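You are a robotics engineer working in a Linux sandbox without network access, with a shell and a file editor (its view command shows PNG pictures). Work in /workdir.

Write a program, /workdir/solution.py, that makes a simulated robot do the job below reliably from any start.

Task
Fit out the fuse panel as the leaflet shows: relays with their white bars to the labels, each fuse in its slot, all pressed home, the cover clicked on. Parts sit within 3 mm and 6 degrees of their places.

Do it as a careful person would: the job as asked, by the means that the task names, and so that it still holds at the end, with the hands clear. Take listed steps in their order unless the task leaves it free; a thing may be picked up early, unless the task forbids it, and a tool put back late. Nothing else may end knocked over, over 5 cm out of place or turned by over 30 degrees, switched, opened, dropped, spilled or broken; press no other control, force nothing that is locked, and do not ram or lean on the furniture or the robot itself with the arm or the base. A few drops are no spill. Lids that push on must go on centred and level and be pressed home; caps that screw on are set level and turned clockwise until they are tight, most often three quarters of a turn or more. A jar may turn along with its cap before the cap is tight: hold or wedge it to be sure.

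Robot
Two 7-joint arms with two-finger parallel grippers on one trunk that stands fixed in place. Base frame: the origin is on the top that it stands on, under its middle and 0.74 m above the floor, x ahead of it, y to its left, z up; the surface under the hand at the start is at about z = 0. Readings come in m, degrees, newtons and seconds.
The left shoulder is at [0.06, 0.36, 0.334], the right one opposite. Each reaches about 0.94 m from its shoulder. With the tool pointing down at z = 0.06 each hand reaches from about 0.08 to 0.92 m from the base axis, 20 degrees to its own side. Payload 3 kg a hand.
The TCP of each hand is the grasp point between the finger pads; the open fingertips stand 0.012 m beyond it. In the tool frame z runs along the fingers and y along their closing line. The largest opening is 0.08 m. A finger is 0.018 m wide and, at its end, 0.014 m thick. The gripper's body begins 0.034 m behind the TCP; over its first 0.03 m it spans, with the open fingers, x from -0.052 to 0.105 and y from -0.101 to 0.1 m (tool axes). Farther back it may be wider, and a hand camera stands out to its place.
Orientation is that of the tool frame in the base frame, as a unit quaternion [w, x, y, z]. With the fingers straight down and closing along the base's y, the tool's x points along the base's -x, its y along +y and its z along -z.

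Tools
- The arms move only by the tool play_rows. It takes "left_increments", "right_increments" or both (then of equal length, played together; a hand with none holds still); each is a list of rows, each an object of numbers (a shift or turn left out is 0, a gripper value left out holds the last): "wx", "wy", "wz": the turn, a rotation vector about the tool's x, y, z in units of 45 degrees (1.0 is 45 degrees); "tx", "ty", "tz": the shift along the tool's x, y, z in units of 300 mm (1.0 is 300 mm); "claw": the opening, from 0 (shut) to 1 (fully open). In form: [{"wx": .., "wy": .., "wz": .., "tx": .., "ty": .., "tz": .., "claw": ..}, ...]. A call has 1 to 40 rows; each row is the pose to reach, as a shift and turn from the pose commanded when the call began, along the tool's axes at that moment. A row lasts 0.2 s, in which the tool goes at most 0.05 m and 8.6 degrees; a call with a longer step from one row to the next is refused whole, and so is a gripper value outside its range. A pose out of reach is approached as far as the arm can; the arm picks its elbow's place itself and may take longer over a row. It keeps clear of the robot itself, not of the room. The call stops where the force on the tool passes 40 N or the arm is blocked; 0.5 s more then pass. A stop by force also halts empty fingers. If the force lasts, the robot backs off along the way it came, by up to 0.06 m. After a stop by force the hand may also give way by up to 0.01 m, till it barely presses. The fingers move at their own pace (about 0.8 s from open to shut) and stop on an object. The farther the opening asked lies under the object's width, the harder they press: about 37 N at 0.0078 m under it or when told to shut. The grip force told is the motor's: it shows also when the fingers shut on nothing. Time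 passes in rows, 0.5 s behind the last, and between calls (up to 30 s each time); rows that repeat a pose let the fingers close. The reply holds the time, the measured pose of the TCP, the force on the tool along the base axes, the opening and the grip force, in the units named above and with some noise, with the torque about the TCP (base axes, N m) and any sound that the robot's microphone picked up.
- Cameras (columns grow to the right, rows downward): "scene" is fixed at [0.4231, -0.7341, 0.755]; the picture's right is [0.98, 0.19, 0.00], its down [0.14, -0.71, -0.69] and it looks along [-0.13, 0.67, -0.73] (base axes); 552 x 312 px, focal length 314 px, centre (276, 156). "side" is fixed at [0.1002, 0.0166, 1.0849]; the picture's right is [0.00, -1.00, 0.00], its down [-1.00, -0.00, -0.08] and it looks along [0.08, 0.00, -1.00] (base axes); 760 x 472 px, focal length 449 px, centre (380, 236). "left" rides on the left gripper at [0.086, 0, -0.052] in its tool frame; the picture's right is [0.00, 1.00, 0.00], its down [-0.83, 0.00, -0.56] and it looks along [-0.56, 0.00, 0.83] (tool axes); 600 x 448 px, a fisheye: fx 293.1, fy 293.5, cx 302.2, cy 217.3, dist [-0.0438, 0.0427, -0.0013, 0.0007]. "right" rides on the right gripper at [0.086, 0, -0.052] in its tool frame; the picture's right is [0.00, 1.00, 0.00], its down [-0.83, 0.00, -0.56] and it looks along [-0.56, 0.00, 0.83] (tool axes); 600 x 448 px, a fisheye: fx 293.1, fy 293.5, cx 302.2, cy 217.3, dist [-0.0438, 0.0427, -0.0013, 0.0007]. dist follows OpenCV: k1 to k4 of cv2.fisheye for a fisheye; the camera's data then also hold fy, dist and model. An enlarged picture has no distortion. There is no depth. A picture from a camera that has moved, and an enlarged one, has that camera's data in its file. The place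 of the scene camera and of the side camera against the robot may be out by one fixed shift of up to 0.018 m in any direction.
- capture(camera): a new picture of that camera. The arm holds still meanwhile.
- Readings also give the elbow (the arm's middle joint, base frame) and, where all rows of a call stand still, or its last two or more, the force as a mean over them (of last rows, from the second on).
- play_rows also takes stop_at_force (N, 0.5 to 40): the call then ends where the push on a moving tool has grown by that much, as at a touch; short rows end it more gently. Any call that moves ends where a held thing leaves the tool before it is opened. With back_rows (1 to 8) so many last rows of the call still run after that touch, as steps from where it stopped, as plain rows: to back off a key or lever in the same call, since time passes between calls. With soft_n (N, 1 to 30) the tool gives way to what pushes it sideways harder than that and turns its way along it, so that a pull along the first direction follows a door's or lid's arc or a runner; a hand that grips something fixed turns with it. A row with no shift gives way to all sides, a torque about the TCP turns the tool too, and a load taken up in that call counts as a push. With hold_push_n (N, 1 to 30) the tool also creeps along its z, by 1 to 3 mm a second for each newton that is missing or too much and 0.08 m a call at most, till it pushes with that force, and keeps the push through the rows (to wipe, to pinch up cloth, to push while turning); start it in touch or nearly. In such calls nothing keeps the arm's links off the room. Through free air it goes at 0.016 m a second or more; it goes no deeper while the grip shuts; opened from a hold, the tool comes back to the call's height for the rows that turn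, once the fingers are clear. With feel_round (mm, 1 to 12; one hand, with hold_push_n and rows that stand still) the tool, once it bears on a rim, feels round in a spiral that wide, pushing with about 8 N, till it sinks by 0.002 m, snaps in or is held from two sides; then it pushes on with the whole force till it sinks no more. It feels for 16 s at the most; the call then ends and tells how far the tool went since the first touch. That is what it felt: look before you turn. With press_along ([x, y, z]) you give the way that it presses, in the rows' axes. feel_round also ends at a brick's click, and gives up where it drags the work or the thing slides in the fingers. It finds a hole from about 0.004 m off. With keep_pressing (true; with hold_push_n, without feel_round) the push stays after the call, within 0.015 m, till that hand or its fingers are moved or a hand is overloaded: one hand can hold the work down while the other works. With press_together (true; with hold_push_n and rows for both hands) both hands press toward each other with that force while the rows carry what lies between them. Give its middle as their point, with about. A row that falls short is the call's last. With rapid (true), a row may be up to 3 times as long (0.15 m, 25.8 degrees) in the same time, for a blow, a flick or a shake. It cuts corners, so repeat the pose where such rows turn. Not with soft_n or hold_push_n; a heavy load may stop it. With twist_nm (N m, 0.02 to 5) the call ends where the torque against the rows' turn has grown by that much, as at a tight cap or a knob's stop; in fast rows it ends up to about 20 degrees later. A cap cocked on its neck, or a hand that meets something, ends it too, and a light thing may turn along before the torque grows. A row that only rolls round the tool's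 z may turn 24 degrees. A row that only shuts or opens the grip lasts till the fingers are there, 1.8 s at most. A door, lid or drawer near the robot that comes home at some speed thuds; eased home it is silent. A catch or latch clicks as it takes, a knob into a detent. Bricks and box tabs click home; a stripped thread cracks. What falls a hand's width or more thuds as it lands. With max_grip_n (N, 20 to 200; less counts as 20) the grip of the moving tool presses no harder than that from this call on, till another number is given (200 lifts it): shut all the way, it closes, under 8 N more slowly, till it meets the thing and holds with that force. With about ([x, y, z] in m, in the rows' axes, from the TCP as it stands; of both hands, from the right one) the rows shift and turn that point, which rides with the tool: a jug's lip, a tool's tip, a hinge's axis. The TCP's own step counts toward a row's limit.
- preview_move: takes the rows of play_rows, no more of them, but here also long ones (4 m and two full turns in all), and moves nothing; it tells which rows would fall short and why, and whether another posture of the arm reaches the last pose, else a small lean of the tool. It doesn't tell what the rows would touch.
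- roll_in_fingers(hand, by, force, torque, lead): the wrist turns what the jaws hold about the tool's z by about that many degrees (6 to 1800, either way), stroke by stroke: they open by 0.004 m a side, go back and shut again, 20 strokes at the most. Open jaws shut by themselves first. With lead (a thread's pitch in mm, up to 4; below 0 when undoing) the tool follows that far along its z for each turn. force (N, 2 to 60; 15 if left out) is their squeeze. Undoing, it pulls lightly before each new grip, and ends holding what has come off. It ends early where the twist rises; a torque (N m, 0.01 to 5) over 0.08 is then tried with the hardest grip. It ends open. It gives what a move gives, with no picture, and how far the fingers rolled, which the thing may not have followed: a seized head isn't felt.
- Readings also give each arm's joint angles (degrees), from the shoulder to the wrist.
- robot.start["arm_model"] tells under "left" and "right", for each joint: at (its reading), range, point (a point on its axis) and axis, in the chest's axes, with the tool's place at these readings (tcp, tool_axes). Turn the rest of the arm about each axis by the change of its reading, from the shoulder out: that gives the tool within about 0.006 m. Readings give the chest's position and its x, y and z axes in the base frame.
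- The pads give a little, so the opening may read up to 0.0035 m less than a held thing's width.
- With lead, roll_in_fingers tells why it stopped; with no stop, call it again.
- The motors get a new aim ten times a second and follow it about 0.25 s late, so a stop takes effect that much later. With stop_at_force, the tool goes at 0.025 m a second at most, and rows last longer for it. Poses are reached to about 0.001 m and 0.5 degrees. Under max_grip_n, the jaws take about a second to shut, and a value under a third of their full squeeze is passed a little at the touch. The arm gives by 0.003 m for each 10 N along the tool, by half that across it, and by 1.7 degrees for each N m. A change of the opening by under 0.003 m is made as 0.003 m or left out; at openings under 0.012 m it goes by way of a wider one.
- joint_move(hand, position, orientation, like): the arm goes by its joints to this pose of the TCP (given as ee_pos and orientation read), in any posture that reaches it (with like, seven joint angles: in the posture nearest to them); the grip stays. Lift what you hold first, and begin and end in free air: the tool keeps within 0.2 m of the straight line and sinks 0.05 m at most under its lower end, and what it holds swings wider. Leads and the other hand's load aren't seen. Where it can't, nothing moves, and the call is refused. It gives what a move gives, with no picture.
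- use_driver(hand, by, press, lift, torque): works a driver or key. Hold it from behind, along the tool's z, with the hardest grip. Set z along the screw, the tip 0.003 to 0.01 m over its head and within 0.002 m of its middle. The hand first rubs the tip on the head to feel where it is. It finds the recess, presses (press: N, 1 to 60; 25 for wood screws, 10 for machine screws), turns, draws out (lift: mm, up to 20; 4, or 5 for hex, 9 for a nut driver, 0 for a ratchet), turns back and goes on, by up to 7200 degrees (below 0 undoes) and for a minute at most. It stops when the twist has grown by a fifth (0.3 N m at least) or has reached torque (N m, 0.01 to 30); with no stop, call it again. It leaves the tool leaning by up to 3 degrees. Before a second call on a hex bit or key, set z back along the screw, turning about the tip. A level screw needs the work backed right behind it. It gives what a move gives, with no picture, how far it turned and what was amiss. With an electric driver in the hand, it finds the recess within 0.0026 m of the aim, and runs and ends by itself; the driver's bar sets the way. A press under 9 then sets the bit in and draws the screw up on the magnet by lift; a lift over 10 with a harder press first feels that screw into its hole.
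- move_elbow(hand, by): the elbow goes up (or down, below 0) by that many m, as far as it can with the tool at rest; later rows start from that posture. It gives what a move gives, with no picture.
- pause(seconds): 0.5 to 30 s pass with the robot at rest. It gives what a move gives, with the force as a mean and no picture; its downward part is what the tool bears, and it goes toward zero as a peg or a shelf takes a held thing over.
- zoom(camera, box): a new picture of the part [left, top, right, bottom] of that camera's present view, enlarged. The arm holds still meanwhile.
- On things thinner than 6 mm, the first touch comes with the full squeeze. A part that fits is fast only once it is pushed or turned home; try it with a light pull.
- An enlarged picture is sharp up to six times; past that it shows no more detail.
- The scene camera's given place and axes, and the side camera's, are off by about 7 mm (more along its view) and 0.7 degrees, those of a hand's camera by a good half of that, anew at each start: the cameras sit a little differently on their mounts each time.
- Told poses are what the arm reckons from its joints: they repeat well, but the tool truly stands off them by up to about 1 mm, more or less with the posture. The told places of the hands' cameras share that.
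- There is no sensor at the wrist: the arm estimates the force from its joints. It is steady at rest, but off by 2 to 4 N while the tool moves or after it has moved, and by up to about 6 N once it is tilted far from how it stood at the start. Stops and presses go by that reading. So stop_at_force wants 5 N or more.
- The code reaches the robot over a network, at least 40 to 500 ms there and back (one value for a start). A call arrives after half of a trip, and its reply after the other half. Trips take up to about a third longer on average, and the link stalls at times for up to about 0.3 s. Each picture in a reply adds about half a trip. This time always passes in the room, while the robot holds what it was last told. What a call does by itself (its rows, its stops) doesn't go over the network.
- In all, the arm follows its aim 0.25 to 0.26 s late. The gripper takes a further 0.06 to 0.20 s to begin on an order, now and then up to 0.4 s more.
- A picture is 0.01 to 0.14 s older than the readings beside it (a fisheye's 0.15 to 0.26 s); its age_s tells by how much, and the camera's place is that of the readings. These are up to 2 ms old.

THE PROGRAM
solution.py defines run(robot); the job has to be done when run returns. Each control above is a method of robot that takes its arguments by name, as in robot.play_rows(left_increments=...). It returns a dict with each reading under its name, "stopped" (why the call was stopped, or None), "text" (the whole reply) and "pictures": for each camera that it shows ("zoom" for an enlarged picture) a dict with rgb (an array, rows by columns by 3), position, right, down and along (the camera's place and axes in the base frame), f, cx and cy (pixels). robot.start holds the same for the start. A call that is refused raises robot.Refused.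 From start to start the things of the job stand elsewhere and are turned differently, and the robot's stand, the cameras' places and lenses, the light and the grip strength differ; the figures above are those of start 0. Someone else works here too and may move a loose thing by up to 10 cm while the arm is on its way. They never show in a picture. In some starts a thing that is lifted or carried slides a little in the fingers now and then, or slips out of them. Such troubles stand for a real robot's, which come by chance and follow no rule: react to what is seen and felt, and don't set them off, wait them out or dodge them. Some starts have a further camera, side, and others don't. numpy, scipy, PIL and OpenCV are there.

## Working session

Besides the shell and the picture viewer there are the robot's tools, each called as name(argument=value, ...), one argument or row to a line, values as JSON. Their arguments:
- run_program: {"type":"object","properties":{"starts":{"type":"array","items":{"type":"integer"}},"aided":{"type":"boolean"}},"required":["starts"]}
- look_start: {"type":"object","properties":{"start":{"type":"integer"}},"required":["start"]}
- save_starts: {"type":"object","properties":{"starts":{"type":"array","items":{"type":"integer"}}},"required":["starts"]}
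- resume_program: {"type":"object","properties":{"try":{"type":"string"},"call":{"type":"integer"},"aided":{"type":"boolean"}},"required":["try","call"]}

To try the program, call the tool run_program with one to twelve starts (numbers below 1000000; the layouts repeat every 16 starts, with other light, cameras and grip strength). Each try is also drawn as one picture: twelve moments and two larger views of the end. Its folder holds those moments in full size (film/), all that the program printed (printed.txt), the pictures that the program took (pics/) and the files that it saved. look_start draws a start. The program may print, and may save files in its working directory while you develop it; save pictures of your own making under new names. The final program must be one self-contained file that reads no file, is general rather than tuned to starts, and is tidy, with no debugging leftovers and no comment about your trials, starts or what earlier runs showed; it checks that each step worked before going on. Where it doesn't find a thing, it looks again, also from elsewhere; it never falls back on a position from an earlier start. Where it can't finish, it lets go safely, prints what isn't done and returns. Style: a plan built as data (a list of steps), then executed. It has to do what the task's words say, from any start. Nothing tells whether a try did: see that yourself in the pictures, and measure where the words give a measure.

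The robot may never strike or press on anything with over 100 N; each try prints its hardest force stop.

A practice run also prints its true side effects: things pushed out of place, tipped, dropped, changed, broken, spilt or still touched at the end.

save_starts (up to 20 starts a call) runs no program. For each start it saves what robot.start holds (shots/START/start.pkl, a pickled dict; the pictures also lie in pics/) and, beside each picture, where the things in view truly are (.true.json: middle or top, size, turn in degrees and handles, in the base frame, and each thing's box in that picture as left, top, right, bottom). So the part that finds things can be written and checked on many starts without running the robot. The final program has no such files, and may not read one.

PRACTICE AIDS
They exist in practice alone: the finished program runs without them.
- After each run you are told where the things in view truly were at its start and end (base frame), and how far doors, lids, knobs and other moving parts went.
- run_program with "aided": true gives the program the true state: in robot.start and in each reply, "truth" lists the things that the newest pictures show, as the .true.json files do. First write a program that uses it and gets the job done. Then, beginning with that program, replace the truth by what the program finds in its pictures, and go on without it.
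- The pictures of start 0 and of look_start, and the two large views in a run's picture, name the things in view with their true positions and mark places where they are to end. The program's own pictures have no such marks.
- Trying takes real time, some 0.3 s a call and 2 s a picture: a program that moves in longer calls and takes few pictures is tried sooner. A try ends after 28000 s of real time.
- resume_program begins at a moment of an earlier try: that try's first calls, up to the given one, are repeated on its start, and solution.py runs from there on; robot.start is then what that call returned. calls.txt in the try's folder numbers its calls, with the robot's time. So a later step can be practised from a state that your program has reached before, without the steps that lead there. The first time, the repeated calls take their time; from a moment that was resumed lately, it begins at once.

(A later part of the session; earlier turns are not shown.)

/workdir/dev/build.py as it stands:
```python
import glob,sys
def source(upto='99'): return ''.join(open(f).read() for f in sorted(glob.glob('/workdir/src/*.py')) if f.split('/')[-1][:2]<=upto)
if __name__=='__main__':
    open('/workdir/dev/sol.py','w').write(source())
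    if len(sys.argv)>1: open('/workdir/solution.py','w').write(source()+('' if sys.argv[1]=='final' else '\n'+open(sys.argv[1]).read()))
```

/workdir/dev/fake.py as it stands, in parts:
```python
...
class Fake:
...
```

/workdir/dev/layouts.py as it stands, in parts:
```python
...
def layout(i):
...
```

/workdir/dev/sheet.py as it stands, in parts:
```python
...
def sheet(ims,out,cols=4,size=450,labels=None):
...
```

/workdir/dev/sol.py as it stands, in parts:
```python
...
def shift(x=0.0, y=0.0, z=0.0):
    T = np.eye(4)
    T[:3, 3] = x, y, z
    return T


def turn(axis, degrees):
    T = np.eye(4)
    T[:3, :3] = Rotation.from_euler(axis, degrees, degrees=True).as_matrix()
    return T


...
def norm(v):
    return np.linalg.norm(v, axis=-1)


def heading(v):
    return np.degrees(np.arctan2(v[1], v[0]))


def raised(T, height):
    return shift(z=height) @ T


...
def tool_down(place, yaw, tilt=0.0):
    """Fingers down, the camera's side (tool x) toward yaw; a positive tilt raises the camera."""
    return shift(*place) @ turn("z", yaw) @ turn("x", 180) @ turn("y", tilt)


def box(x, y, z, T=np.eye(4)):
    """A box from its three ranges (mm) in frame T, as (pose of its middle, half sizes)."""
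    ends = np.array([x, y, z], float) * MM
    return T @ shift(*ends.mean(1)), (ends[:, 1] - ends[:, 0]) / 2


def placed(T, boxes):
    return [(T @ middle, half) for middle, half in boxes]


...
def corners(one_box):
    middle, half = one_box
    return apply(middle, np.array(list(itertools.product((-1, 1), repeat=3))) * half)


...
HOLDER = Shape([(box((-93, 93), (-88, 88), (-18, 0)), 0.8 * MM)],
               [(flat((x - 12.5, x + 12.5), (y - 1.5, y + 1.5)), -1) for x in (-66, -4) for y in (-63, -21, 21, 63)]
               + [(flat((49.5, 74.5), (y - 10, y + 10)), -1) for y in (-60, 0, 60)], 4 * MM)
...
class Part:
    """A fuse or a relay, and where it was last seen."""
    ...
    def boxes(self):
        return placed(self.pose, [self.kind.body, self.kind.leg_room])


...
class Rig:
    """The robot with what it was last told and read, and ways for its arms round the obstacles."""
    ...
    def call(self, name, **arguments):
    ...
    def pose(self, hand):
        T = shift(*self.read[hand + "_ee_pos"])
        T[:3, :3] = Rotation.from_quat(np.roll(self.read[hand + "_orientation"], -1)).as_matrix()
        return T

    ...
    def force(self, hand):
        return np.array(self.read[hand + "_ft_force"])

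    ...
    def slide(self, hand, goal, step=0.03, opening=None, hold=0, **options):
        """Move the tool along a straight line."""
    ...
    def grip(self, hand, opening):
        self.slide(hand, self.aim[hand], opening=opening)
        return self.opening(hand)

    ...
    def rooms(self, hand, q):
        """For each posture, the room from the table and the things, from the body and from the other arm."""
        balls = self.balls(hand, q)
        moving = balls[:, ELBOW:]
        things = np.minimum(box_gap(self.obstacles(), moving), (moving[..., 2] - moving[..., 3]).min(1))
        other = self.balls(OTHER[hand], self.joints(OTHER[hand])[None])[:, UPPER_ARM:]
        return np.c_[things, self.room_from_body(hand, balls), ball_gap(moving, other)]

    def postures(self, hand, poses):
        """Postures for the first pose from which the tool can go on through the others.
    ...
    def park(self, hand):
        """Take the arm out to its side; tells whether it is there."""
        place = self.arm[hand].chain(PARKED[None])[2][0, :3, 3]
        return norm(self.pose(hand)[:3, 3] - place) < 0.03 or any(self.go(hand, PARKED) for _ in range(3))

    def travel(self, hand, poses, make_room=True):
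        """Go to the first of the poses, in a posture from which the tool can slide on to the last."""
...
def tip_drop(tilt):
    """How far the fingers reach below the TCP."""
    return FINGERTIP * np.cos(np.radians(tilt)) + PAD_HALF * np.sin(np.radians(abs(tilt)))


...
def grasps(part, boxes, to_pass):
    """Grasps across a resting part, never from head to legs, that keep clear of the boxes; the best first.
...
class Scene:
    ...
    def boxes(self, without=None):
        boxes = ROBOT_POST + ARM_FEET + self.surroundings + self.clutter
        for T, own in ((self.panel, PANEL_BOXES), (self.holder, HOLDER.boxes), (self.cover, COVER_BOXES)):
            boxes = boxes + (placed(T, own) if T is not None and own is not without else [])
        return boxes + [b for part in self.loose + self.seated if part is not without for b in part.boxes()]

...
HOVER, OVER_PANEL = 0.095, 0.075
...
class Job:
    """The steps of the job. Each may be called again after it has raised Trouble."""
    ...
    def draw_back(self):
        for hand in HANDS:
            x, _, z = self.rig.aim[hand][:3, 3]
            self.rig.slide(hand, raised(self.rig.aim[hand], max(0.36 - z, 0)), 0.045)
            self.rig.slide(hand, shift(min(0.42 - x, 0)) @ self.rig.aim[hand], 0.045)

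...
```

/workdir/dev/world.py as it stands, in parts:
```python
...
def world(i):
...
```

```bash
cd /workdir/dev && cat > t_w.py <<'EOF'
import sys,pickle,numpy as np,cv2; import sol as S
from world import world
def plot(i,ax=None,size=900,centre=None,span=0.9):
    parts,fixed,full,P,H=world(i)
    c=np.array([0.3,P[1,3]+0.1]) if centre is None else np.array(centre)
    im=np.full((size,size,3),255,np.uint8); px=lambda X:(np.c_[size/2-(X[:,1]-c[1])*size/span,size/2-(X[:,0]-c[0])*size/span]).astype(np.int32)
    for b in fixed: cv2.polylines(im,[cv2.convexHull(px(S.corners(b)))],True,(120,120,120))
    col=dict(red=(255,0,0),green=(0,160,0),blue=(0,0,255),yellow=(200,200,0),orange=(255,130,0),grey=(0,0,0),brown=(130,70,20))
    for p in parts:
        for b in p.boxes(): cv2.polylines(im,[cv2.convexHull(px(S.corners(b)))],True,col[p.colour],2)
    cv2.putText(im,str(i),(10,30),0,1,(0,0,0),2)
    return im
if __name__=='__main__':
    from sheet import sheet
    sheet([plot(i) for i in eval(sys.argv[1])],'/workdir/v/a.png',2,900)
EOF
python3 t_w.py "[12,10,1,5]"
```

```text
(no output)
```

View /workdir/v/a.png

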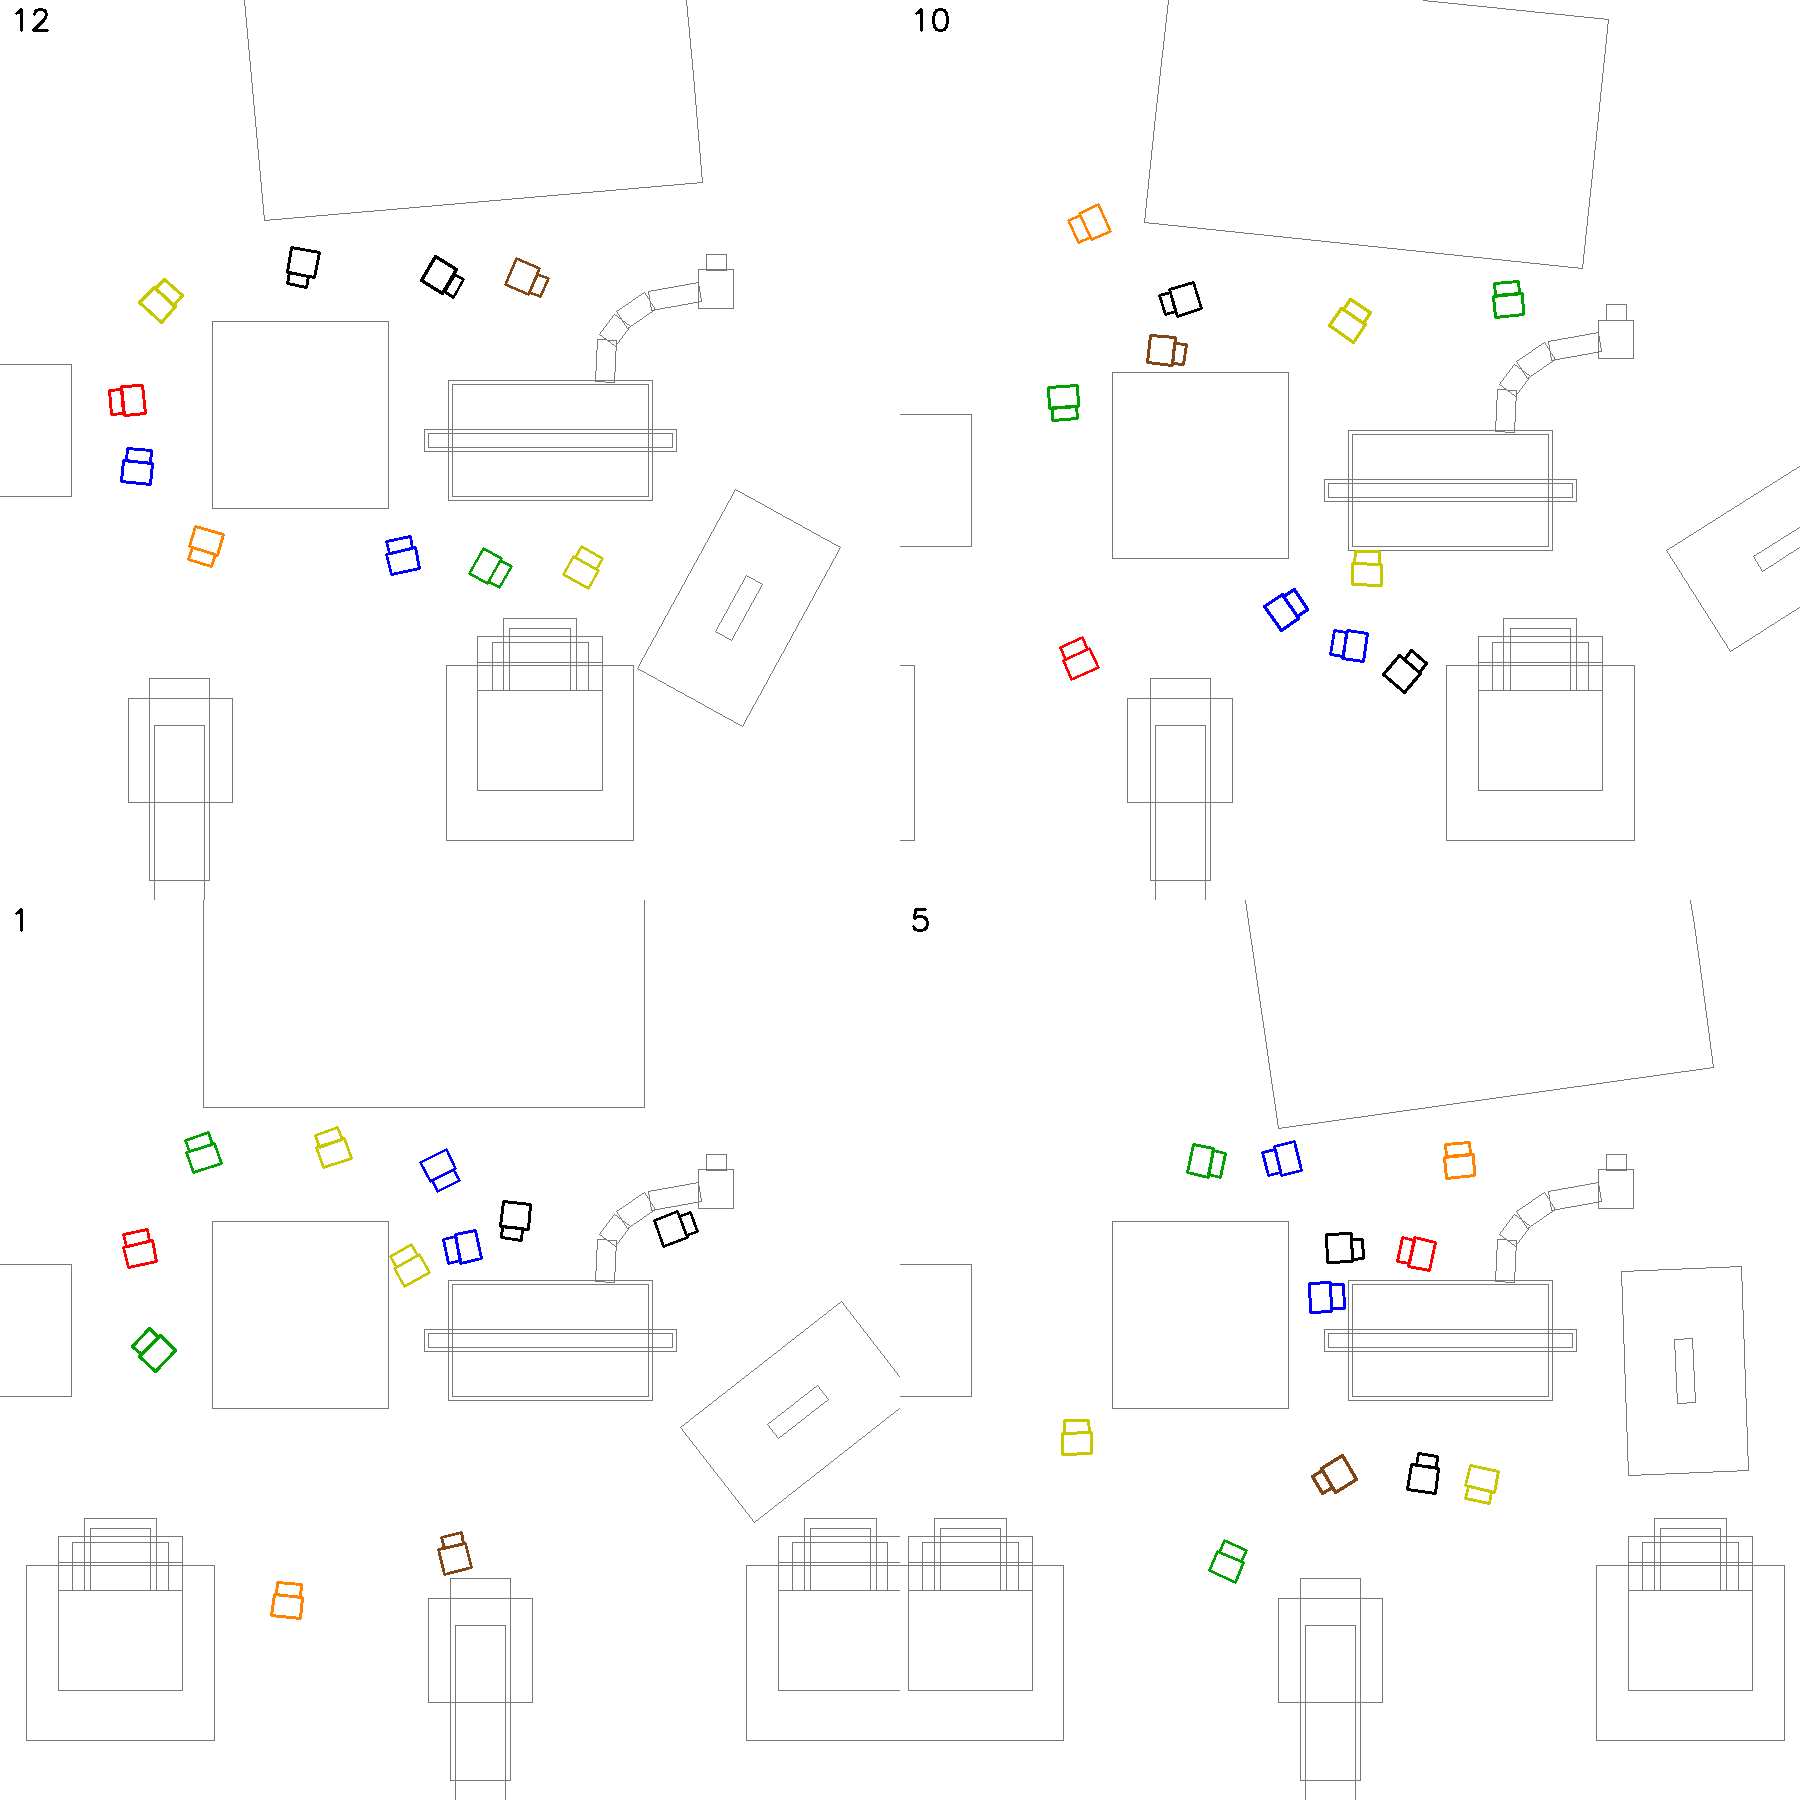

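```bash
cd /workdir/dev && cat > t_g.py <<'EOF'
import sys,pickle,numpy as np; import sol as S
from world import world
from fake import Fake
S.DEBUG=lambda *a:None
def job(i,full=False):
    parts,fixed,fl,P,H=world(i); from layouts import layout; L=layout(i); R=Fake(i); R.out=[]; R.width=lambda:0.028
    J=S.Job(R); sc=J.scene; sc.panel=P; sc.holder=H; c=L['cover']; sc.cover=S.shift(*c['centre'][:2],0.043)@S.turn('z',c['yaw'])
    n=len(S.PANEL_BOXES)+len(S.HOLDER.boxes)+2; sc.surroundings=S.placed(S.shift(*P[:2,3]),S.ROOM_ROUND_PANEL)+fixed[n:n+2]; sc.loose=parts
    if full: sc.seated=[S.Part(k,P@s@k.seat,c) for k,c,s in S.FITTINGS]
    for h in S.HANDS: J.rig.park(h)
    return J
if __name__=='__main__':
  for full in (False,True):
    J=job(12,full); p=[p for p in J.scene.loose if p.colour=='yellow' and p.pose[0,3]<0.25][0]; print(p.pose[:3,3])
    gs=S.grasps(p,J.scene.boxes(p),False); tried=[]
    for g in gs:
        if any(np.allclose(g.tool[:3,:3],o,atol=0.01) for o in tried): continue
        tried.append(g.tool[:3,:3]); out=[]
        for h in S.HANDS:
            o=J.rig.postures(h,[S.raised(g.tool,S.HOVER),g.tool])
            out.append((h,'%.1f'%o[0][0],J.rig.rooms(h,o[0][1]).round(3).tolist(),np.degrees(o[0][1][-1]).round().astype(int).tolist()) if o else None)
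        if any(out) or len(tried)<15: print('%.2f yaw %.0f tilt %.0f'%(g.cost,S.heading(g.tool[:3,0]),np.degrees(np.arcsin(g.tool[2,0]))),out)
EOF
python3 t_g.py
```

```text
[ 0.17750376 -0.40081977  0.0045    ]
1.19 yaw -30 tilt 0 [None, None]
1.55 yaw -30 tilt -12 [('left', '6.2', [[0.011, -0.009, 0.109], [-0.002, -0.015, 0.138]], [64, 91, 61, 29, -55, 82, -122]), None]
1.96 yaw -15 tilt 0 [None, None]
2.17 yaw -45 tilt 0 [None, None]
2.22 yaw -15 tilt -12 [('left', '4.6', [[0.012, -0.008, 0.117], [-0.002, -0.008, 0.15]], [57, 85, 55, 44, -47, 73, -105]), None]
2.66 yaw -0 tilt 0 [None, None]
2.68 yaw -45 tilt -12 [None, None]
3.22 yaw -0 tilt -12 [('left', '4.5', [[0.011, -0.009, 0.121], [-0.002, -0.009, 0.156]], [55, 81, 50, 51, -42, 66, -90]), None]
3.55 yaw -60 tilt -12 [None, None]
4.46 yaw 120 tilt 12 [None, None]
5.30 yaw -60 tilt -25 [None, None]
5.30 yaw 120 tilt 25 [None, None]
[ 0.17750376 -0.40081977  0.0045    ]
1.23 yaw -30 tilt 0 [None, None]
2.17 yaw -45 tilt 0 [None, None]
2.68 yaw -45 tilt -12 [None, None]
3.24 yaw -15 tilt 0 [None, None]
4.24 yaw -0 tilt 0 [None, None]
```

```bash
cd /workdir/dev && python3 - <<'EOF'
from world import *
for i in (0,):
    parts,fixed,full,P,H=world(i)
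    for p in parts: print(p, p.pose[:3,3].round(4), round(S.heading(p.pose[:3,2])))
    print(P[:3,3],H[:3,3])
EOF
python3 t_w.py "[0,4,7,13]"; cat e_prev.py | head -40
```

```text
the yellow fuse [0.4536 0.2688 0.0045] 66
the grey relay [0.2861 0.3577 0.0139] 79
the green fuse [0.2021 0.1095 0.0045] -60
the yellow fuse [0.5051 0.2004 0.0045] -15
the red fuse [0.161  0.2074 0.0045] -62
the orange fuse [ 0.4531 -0.0101  0.0045] -140
the blue fuse [0.4994 0.1344 0.0045] -47
the green fuse [0.3937 0.056  0.0045] -180
the brown relay [0.2176 0.0501 0.0139] 11
the blue fuse [ 0.1743 -0.0836  0.0045] -5
the grey relay [ 0.2024 -0.1462  0.0139] -168
[ 0.31  -0.07   0.033] [0.335 0.18  0.018]
def DEBUG(*a): pass
def run(robot):
    import time,pickle
    job=Job(robot); rig=job.rig; job.draw_back()
    job.scene.surroundings=[box((570,900),(-900,900),(0,280)),box((0,900),(-900,900),(0,70))]
    rs=np.random.default_rng(int(abs(rig.read['left_ee_pos'][0])*1e4)); out=[]; t0=time.time()
    def park(h): rig.travel(h,[tool_down((0.27,0.76*SIDE[h],0.45),150*SIDE[h])],make_room=False)
    for h in HANDS:
        park(OTHER[h]); rig.travel(h,[tool_down((0.38,0.05*SIDE[h],0.2),180)],make_room=False); t0=time.time()
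        print(rig.read['text'])
        while time.time()-t0<270:
            T=tool_down((rs.uniform(0.02,0.36),rs.uniform(-0.6,0.5)*SIDE[h],rs.choice([0.015,0.025,0.06,0.12])),rs.uniform(-180,180),rs.choice([0,0,0,15,-15,30,-30]))
            if distance_to(ROBOT_POST+ARM_FEET,T[:3,3])<0.03: continue
            u=untwist(inv(rig.aim[h])@T)/([0.3]*3+[np.pi/4]*3)
            try: r=robot.preview_move(**{h+'_increments':[dict(zip(("tx","ty","tz","wx","wy","wz"),u.tolist()))]})['text']
            except robot.Refused as e: r='REFUSED '+str(e)
            out.append((h,T,r,rig.joints(h),rig.joints(OTHER[h])))
        pickle.dump(out,open('prev.pkl','wb'))
    print(len(out))
    for o in out[:12]: print(o[1][:3,3].round(2),o[2][:300])
```

View /workdir/v/a.png

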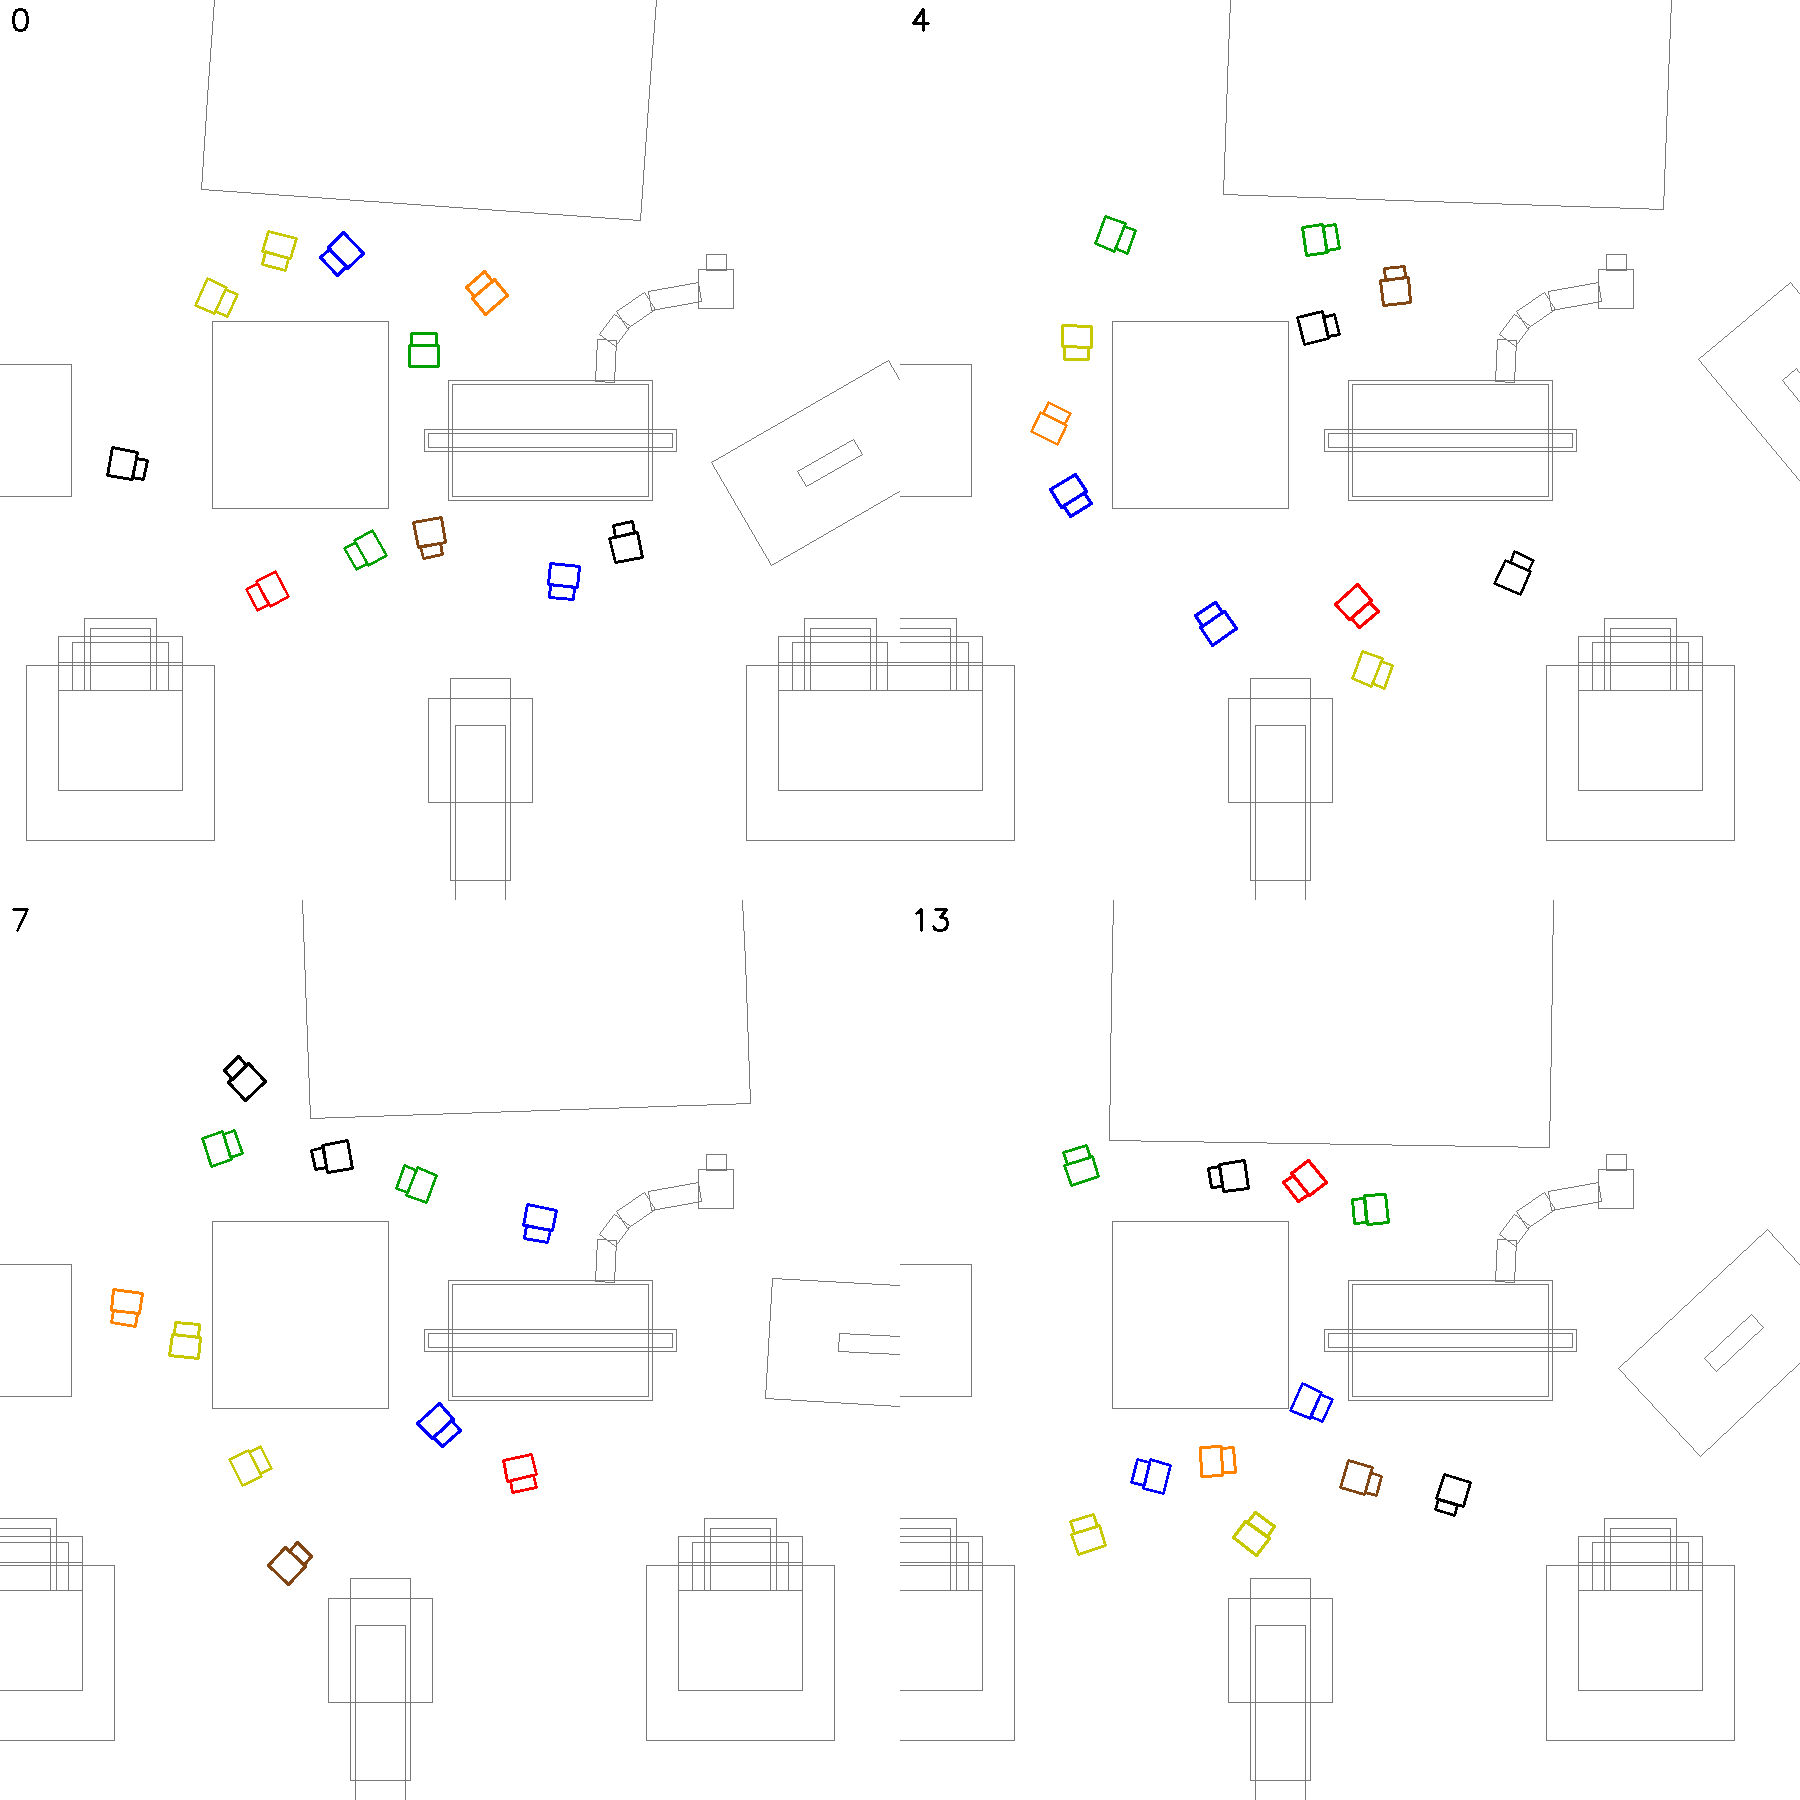

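```bash
cd /workdir && cat > dev/e_drag.py <<'EOF'
def DEBUG(*a): pass
def run(robot):
    job=Job(robot); rig=job.rig; job.draw_back()
    job.scene.surroundings=[box((570,900),(-900,900),(0,280))]; job.scene.panel=shift(0.31,-0.07,0.033); job.scene.holder=shift(0.335,0.18,0.018)
    def truth(hand,place):
        r=rig.call('capture',camera=hand); T=r['truth']; T=T['things'] if isinstance(T,dict) else T
        t=min((t for t in T if t['name'].endswith(('fuse','relay'))),key=lambda t:norm(np.array(t['centre'][:2])-place[:2]))
        return np.array(t['centre']),t.get('yaw'),t['name']
    def test(hand,place,top,yaw,tilt,depth,pull,off=(0,0)):
        tool=tool_down((place[0]+off[0],place[1]+off[1],top+tip_drop(tilt)),yaw,tilt)
        rig.travel(hand,[raised(tool,HOVER),tool]); rig.grip(hand,0); a=truth(hand,place)
        rig.slide(hand,raised(tool,0.03),0.02,hold=2); f0=rig.force(hand)
        rig.slide(hand,raised(tool,-depth),0.004,hold=3); f1=rig.force(hand); z=rig.pose(hand)[2,3]-tool[2,3]
        r=rig.slide(hand,shift(*pull)@rig.aim[hand],0.004,hold=2); f2=rig.force(hand); at=rig.pose(hand)[:3,3]-tool[:3,3]
        rig.slide(hand,raised(rig.aim[hand],HOVER),0.014); b=truth(hand,place+np.array(pull))
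        print(a[2],'yaw',yaw,'tilt',tilt,'depth',depth,'pull',pull,'F',f0,f1,f2,'z %.4f'%z,at.round(4),r['stopped'],'MOVED',(b[0]-a[0]).round(4),a[1],b[1],flush=True)
        return place+(b[0]-a[0])*[1,1,0]
    rig.park('left'); p=np.array([0.1743,-0.0836,0])
    p=test('right',p,0.009,0,0,0.0015,(0,0.04,0))
    p=test('right',p,0.009,0,0,0.003,(0,-0.04,0))
    p=test('right',p,0.009,0,20,0.002,(0,0.04,0),(0.007,0))
    p=test('right',p,0.009,180,30,0.002,(0,-0.04,0),(-0.006,0))
    p=np.array([0.4531,-0.0101,0])
    p=test('right',p,0.009,180,0,0.002,(0,-0.05,0))
    p=test('right',p,0.009,180,25,0.002,(-0.03,0,0),(-0.006,0))
    p=test('right',p,0.009,180,25,0.002,(0.04,0,0),(-0.006,0))
    rig.park('right'); p=np.array([0.2861,0.3577,0])
    p=test('left',p,0.028,90,0,0.002,(0.05,0,0))
    p=test('left',p,0.028,90,0,0.002,(0,-0.03,0))
    p=test('left',p,0.028,180,25,0.002,(0.04,0,0),(-0.006,0))
EOF
python3 dev/build.py dev/e_drag.py
```

```text
(no output)
```

run_program(
  starts=[0],
  aided=true,
)

```text
start 0: the program crashed; ended at 134 s after 101 calls; force stops 1, the hardest at 40 N; side effects: none; picture: runs/019_start0/film.png
truly, at the start (base frame, m): blue fuse middle [0.168, -0.083, 0.004], turned 174.0 degrees; green fuse middle [0.199, 0.115, 0.004], turned 119.0 degrees; yellow fuse middle [0.499, 0.202, 0.004], turned -14.0 degrees; red fuse middle [0.158, 0.213, 0.004], turned -62.0 degrees; orange fuse middle [0.458, -0.006, 0.004], turned 40.0 degrees; yellow fuse middle [0.451, 0.263, 0.004], turned -114.0 degrees; blue fuse middle [0.495, 0.139, 0.004], turned 134.0 degrees; green fuse middle [0.4, 0.056, 0.004], turned 0.0 degrees; grey relay middle [0.285, 0.352, 0.014], turned -101.0 degrees; grey relay middle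 [0.208, -0.145, 0.014], turned 11.0 degrees; brown relay middle [0.212, 0.049, 0.014], turned -169.0 degrees; clear fuse panel cover middle [0.287, -0.35, 0.03], turned 120.0 degrees; fuse panel leaflet middle [0.646, 0.052, 0.133], turned -94.0 degrees; wooden fuse holder middle [0.335, 0.18, 0.009], turned -90.0 degrees; green scrap tray middle [0.32, 0.475, 0.018], turned -90.0 degrees
truly, at the end (base frame, m): blue fuse middle [0.167, -0.043, 0.004], turned 175.0 degrees; green fuse middle [0.199, 0.115, 0.004], turned 119.0 degrees; yellow fuse middle [0.499, 0.202, 0.004], turned -14.0 degrees; red fuse middle [0.158, 0.213, 0.004], turned -62.0 degrees; orange fuse middle [0.459, -0.056, 0.004], turned 40.0 degrees; yellow fuse middle [0.451, 0.263, 0.004], turned -114.0 degrees; blue fuse middle [0.495, 0.139, 0.004], turned 134.0 degrees; green fuse middle [0.4, 0.056, 0.004], turned 0.0 degrees; grey relay middle [0.285, 0.352, 0.014], turned -101.0 degrees; grey relay middle [0.208, -0.145, 0.014], turned 11.0 degrees; brown relay middle [0.212, 0.049, 0.014], turned -169.0 degrees; clear fuse panel cover middle [0.287, -0.35, 0.03], turned 120.0 degrees; fuse panel leaflet middle [0.646, 0.052, 0.133], turned -94.0 degrees; wooden fuse holder middle [0.335, 0.18, 0.009], turned -90.0 degrees; red filter cover middle [0.28, 0.62, 0.052], turned -90.0 degrees
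blue fuse yaw 0 tilt 0 depth 0.0015 pull (0, 0.04, 0) F [0.9 0.3 1. ] [ 0.1 -1.   8.1] [ 0.  -2.1  7.4] z 0.0006 [-0.0003  0.0393  0.0003] None MOVED [0.    0.039 0.   ] 174.0 174.0
blue fuse yaw 0 tilt 0 depth 0.003 pull (0, -0.04, 0) F [ 1.4 -0.4  0.1] [ 2.3 -2.3 12.4] [ 1.8  4.5 11.6] z 0.0002 [-0.0005 -0.0384  0.0002] None MOVED [-0.001 -0.039  0.   ] 174.0 175.0
blue fuse yaw 0 tilt 20 depth 0.002 pull (0, 0.04, 0) F [0.2 1.6 2.8] [ 1.3 -0.7 10.8] [ 0.9 -3.1  7.9] z 0.0001 [0.0001 0.0399 0.    ] None MOVED [0.   0.04 0.  ] 175.0 175.0
blue fuse yaw 180 tilt 30 depth 0.002 pull (0, -0.04, 0) F [ 1.  -1.   1.1] [ 0.9 -1.4  2.5] [0.8 1.  0.5] z 0.0000 [-0.0002 -0.0395  0.0001] None MOVED [0. 0. 0.] 175.0 175.0
orange fuse yaw 180 tilt 0 depth 0.002 pull (0, -0.05, 0) F [1.5 0.2 0.9] [-1.1 -0.5  7.5] [1.1 2.7 7.6] z 0.0004 [ 0.0009 -0.048   0.0004] None MOVED [ 0.001 -0.05   0.   ] 40.0 40.0
Traceback (most recent call last):
  File "solution.py", line 2112, in run
    p=test('right',p,0.009,180,25,0.002,(-0.03,0,0),(-0.006,0))
  File "solution.py", line 2098, in test
    rig.travel(hand,[raised(tool,HOVER),tool]); rig.grip(hand,0); a=truth(hand,place)
    ~~~~~~~~~~^^^^^^^^^^^^^^^^^^^^^^^^^^^^^^^^
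  File "solution.py", line 953, in travel
    raise Trouble(f"no way for the {hand} arm")
<run_path>.Trouble: no way for the right arm
```

```bash
cd /workdir && tail -22 runs/019_start0/calls.txt | cut -c1-260
```

```text
52 94.4 s play_rows
53 97.4 s play_rows
54 100.8 s play_rows
55 102.9 s play_rows
56 103.2 s capture
57 106.7 s joint_move
58 107.0 s preview_move
59 108.0 s play_rows
60 108.3 s capture
61 110.4 s play_rows
62 113.0 s play_rows
63 116.2 s play_rows
64 118.4 s play_rows
65 118.7 s capture
66 120.9 s joint_move
67 121.9 s play_rows
68 122.2 s capture
69 124.3 s play_rows
70 127.3 s play_rows
71 131.1 s play_rows
72 133.3 s play_rows
73 133.5 s capture
```

View /workdir/runs/019_start0/film.png

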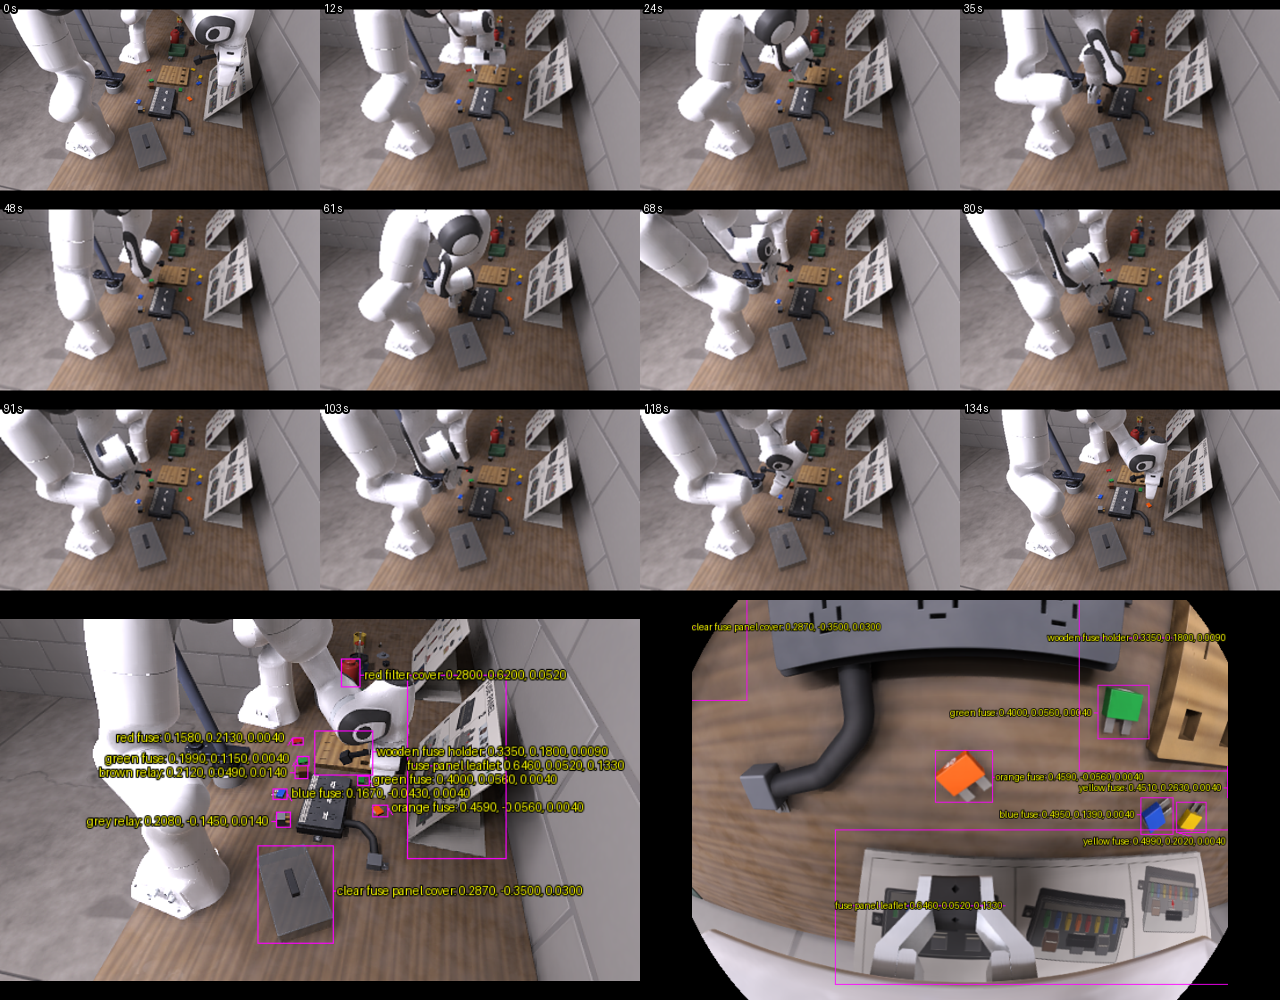

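```bash
cd /workdir && head -52 runs/019_start0/calls.txt | awk '{printf "%s:%s:%s  ", $1,$2,$4}'; ls runs/019_start0 runs/019_start0/film
```

```text
1:0.9:play_rows  2:3.3:play_rows  3:4.5:play_rows  4:6.0:play_rows  5:8.7:joint_move  6:11.7:joint_move  7:13.7:joint_move  8:14.3:preview_move  9:15.7:joint_move  10:17.2:joint_move  11:18.0:preview_move  12:20.0:joint_move  13:20.9:preview_move  14:24.0:joint_move  15:26.1:joint_move  16:29.4:joint_move  17:31.0:joint_move  18:31.3:preview_move  19:33.0:play_rows  20:33.2:capture  21:35.3:play_rows  22:38.3:play_rows  23:41.6:play_rows  24:43.9:play_rows  25:44.2:capture  26:47.7:joint_move  27:50.9:joint_move  28:51.9:play_rows  29:52.1:capture  30:54.3:play_rows  31:57.5:play_rows  32:60.6:play_rows  33:64.4:play_rows  34:64.7:capture  35:65.5:preview_move  36:68.1:joint_move  37:70.1:joint_move  38:71.8:joint_move  39:72.7:preview_move  40:73.8:joint_move  41:75.2:joint_move  42:76.5:preview_move  43:79.5:joint_move  44:82.7:joint_move  45:83.3:preview_move  46:85.0:joint_move  47:88.0:joint_move  48:90.7:joint_move  49:91.0:preview_move  50:92.0:play_rows  51:92.3:capture  52:94.4:play_rows  runs/019_start0:
calls.txt
film
film.png
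pics
printed.txt
solution.py

runs/019_start0/film:
00_0s.png
01_12s.png
02_24s.png
03_35s.png
04_48s.png
05_61s.png
06_68s.png
07_80s.png
08_91s.png
09_103s.png
10_118s.png
11_134s.png
```

```bash
cd /workdir && python3 - <<'EOF'
s=open('dev/e_drag.py').read()
s=s.replace("def DEBUG(*a): pass\n","""def DEBUG(*a): pass
_call=Rig.call
def _logged(self,name,**a):
    try: r=_call(self,name,**a)
    except Trouble as e: print('   REF',a.get('hand'),np.round(a.get('like',0)).tolist(),str(e)[:250]); raise
    if name=='joint_move': print('   jm',r['t'],a['hand'],np.round(a['position'],2).tolist(),np.round(a['like']).tolist(),np.round(r[a['hand']+'_joint angles']).tolist(),r['stopped'],r[a['hand']+'_ft_force'] if r['stopped'] else '')
    elif name=='preview_move': print('   pv',r['text'][:160].replace('\\n',' '))
    elif r['stopped']: print('   ',name,r['stopped'])
    return r
Rig.call=_logged
""")
s=s.replace("box((570,900),(-900,900),(0,280))","box((620,900),(-900,900),(0,280))")
s=s.replace("p=test('right',p,0.009,180,30,0.002,(0,-0.04,0),(-0.006,0))","p=test('right',p,0.009,180,30,0.002,(0,-0.04,0),(0.006,0))")
s=s.replace("p=test('right',p,0.009,180,25,0.002,(-0.03,0,0),(-0.006,0))\n    p=test('right',p,0.009,180,25,0.002,(0.04,0,0),(-0.006,0))","p=test('right',p,0.009,90,25,0.002,(0,0.04,0),(0,-0.003))")
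s=s.replace("(0.04,0,0),(-0.006,0))\n","(0.04,0,0),(0.003,0))\n")
open('dev/e_drag.py','w').write(s)
EOF
python3 dev/build.py dev/e_drag.py
```

```text
(no output)
```

run_program(
  starts=[0],
  aided=true,
)

```text
start 0: the program ran to its end; ended at 207 s after 144 calls; force stops 1, the hardest at 40 N; side effects: none; picture: runs/020_start0/film.png
truly, at the start (base frame, m): blue fuse middle [0.168, -0.083, 0.004], turned 174.0 degrees; green fuse middle [0.199, 0.115, 0.004], turned 119.0 degrees; yellow fuse middle [0.499, 0.202, 0.004], turned -14.0 degrees; red fuse middle [0.158, 0.213, 0.004], turned -62.0 degrees; orange fuse middle [0.458, -0.006, 0.004], turned 40.0 degrees; yellow fuse middle [0.451, 0.263, 0.004], turned -114.0 degrees; blue fuse middle [0.495, 0.139, 0.004], turned 134.0 degrees; green fuse middle [0.4, 0.056, 0.004], turned 0.0 degrees; grey relay middle [0.285, 0.352, 0.014], turned -101.0 degrees; grey relay middle [0.208, -0.145, 0.014], turned 11.0 degrees; brown relay middle [0.212, 0.049, 0.014], turned -169.0 degrees; clear fuse panel cover middle [0.287, -0.35, 0.03], turned 120.0 degrees; fuse panel leaflet middle [0.646, 0.052, 0.133], turned -94.0 degrees; wooden fuse holder middle [0.335, 0.18, 0.009], turned -90.0 degrees; green scrap tray middle [0.32, 0.475, 0.018], turned -90.0 degrees
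truly, at the end (base frame, m): blue fuse middle [0.167, -0.085, 0.004], turned 174.0 degrees; green fuse middle [0.199, 0.115, 0.004], turned 119.0 degrees; yellow fuse middle [0.499, 0.202, 0.004], turned -14.0 degrees; red fuse middle [0.158, 0.213, 0.004], turned -62.0 degrees; orange fuse middle [0.458, -0.017, 0.004], turned 40.0 degrees; yellow fuse middle [0.451, 0.263, 0.004], turned -114.0 degrees; blue fuse middle [0.495, 0.139, 0.004], turned 134.0 degrees; green fuse middle [0.4, 0.056, 0.004], turned 0.0 degrees; grey relay middle [0.285, 0.323, 0.014], turned -100.0 degrees; grey relay middle [0.208, -0.145, 0.014], turned 11.0 degrees; brown relay middle [0.212, 0.049, 0.014], turned -169.0 degrees; clear fuse panel cover middle [0.287, -0.35, 0.03], turned 120.0 degrees; green scrap tray middle [0.32, 0.475, 0.018], turned -90.0 degrees; wooden fuse holder middle [0.335, 0.18, 0.009], turned -90.0 degrees; red filter cover middle [0.28, 0.62, 0.052], turned -90.0 degrees; dirty paper filter middle [0.415, 0.61, 0.028], turned -90.0 degrees
[0.53, 0.64, 0.31] [51.0, -31.0, -74.0, 137.0, -87.0, 49.0, -15.0] [50.0, -30.0, -74.0, 137.0, -87.0, 48.0, -14.0] None 
   REF left [76.0, 0.0, -93.0, 167.0, -132.0, 2.0, 30.0] joint_move was refused: it found no way there; nothing moved
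   pv every row is in reach
   jm 156.4 left [0.49, 0.48, 0.17] [63.0, -15.0, -84.0, 152.0, -109.0, 25.0, 8.0] [62.0, -13.0, -83.0, 152.0, -110.0, 24.0, 9.0] None 
   REF left [76.0, 0.0, -93.0, 167.0, -132.0, 2.0, 30.0] joint_move was refused: it found no way there; nothing moved
   jm 157.9 left [0.41, 0.42, 0.11] [69.0, -6.0, -88.0, 159.0, -121.0, 13.0, 19.0] [68.0, -8.0, -87.0, 160.0, -119.0, 15.0, 17.0] None 
   REF left [76.0, 0.0, -93.0, 167.0, -132.0, 2.0, 30.0] joint_move was refused: it found no way there; nothing moved
   jm 159.3 left [0.37, 0.39, 0.09] [72.0, -4.0, -90.0, 164.0, -126.0, 9.0, 23.0] [69.0, -4.0, -87.0, 164.0, -125.0, 9.0, 23.0] None 
   REF left [76.0, 0.0, -93.0, 167.0, -132.0, 2.0, 30.0] joint_move was refused: it found no way there; nothing moved
   jm 161.6 left [0.29, 0.36, 0.14] [92.0, 20.0, -104.0, 160.0, -141.0, -31.0, 42.0] [90.0, 22.0, -104.0, 161.0, -136.0, -32.0, 36.0] None 
   pv every row is in reach
    play_rows stopped in row 4 (left hand): the arm was blocked (arm near the robot's body); the commanded pose is now the measured one
grey relay yaw 90 tilt 0 depth 0.002 pull (0.05, 0, 0) F [-1.4 -1.6  0.5] [ 0.2 -1.  -0.4] [-2.5 -0.7 -2. ] z 0.0216 [0.0498 0.0002 0.0211] None MOVED [0. 0. 0.] -101.0 -101.0
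   jm 175.6 left [0.29, 0.36, 0.14] [92.0, 20.0, -104.0, 160.0, -141.0, -31.0, 42.0] [90.0, 22.0, -104.0, 161.0, -137.0, -32.0, 38.0] None 
   pv every row is in reach
grey relay yaw 90 tilt 0 depth 0.002 pull (0, -0.03, 0) F [-2.4 -0.6  0.5] [-0.4  1.8 18.5] [ 0.1  6.5 24.1] z 0.0003 [-0.0011 -0.029   0.0001] None MOVED [-0.002 -0.029  0.   ] -101.0 -100.0
   jm 193.5 left [0.31, 0.36, 0.18] [-40.0, -35.0, 43.0, 167.0, 28.0, 64.0, -36.0] [-37.0, -34.0, 40.0, 167.0, 26.0, 63.0, -34.0] None 
   jm 195.4 left [0.29, 0.33, 0.14] [-56.0, -44.0, 74.0, 166.0, 46.0, 70.0, -30.0] [-53.0, -41.0, 71.0, 167.0, 43.0, 68.0, -28.0] None 
    play_rows stopped in row 9 (left hand): the force on the tool passed its limit at 40 N (the readings are from after the stop); the commanded pose is now the measured one
grey relay yaw 180 tilt 25 depth 0.002 pull (0.04, 0, 0) F [1.5 0.7 0.4] [-2.4  1.2  2.8] [-1.5  2.  -0.9] z 0.0002 [ 0.0399 -0.0005  0.    ] None MOVED [0.002 0.    0.   ] -100.0 -100.0
```

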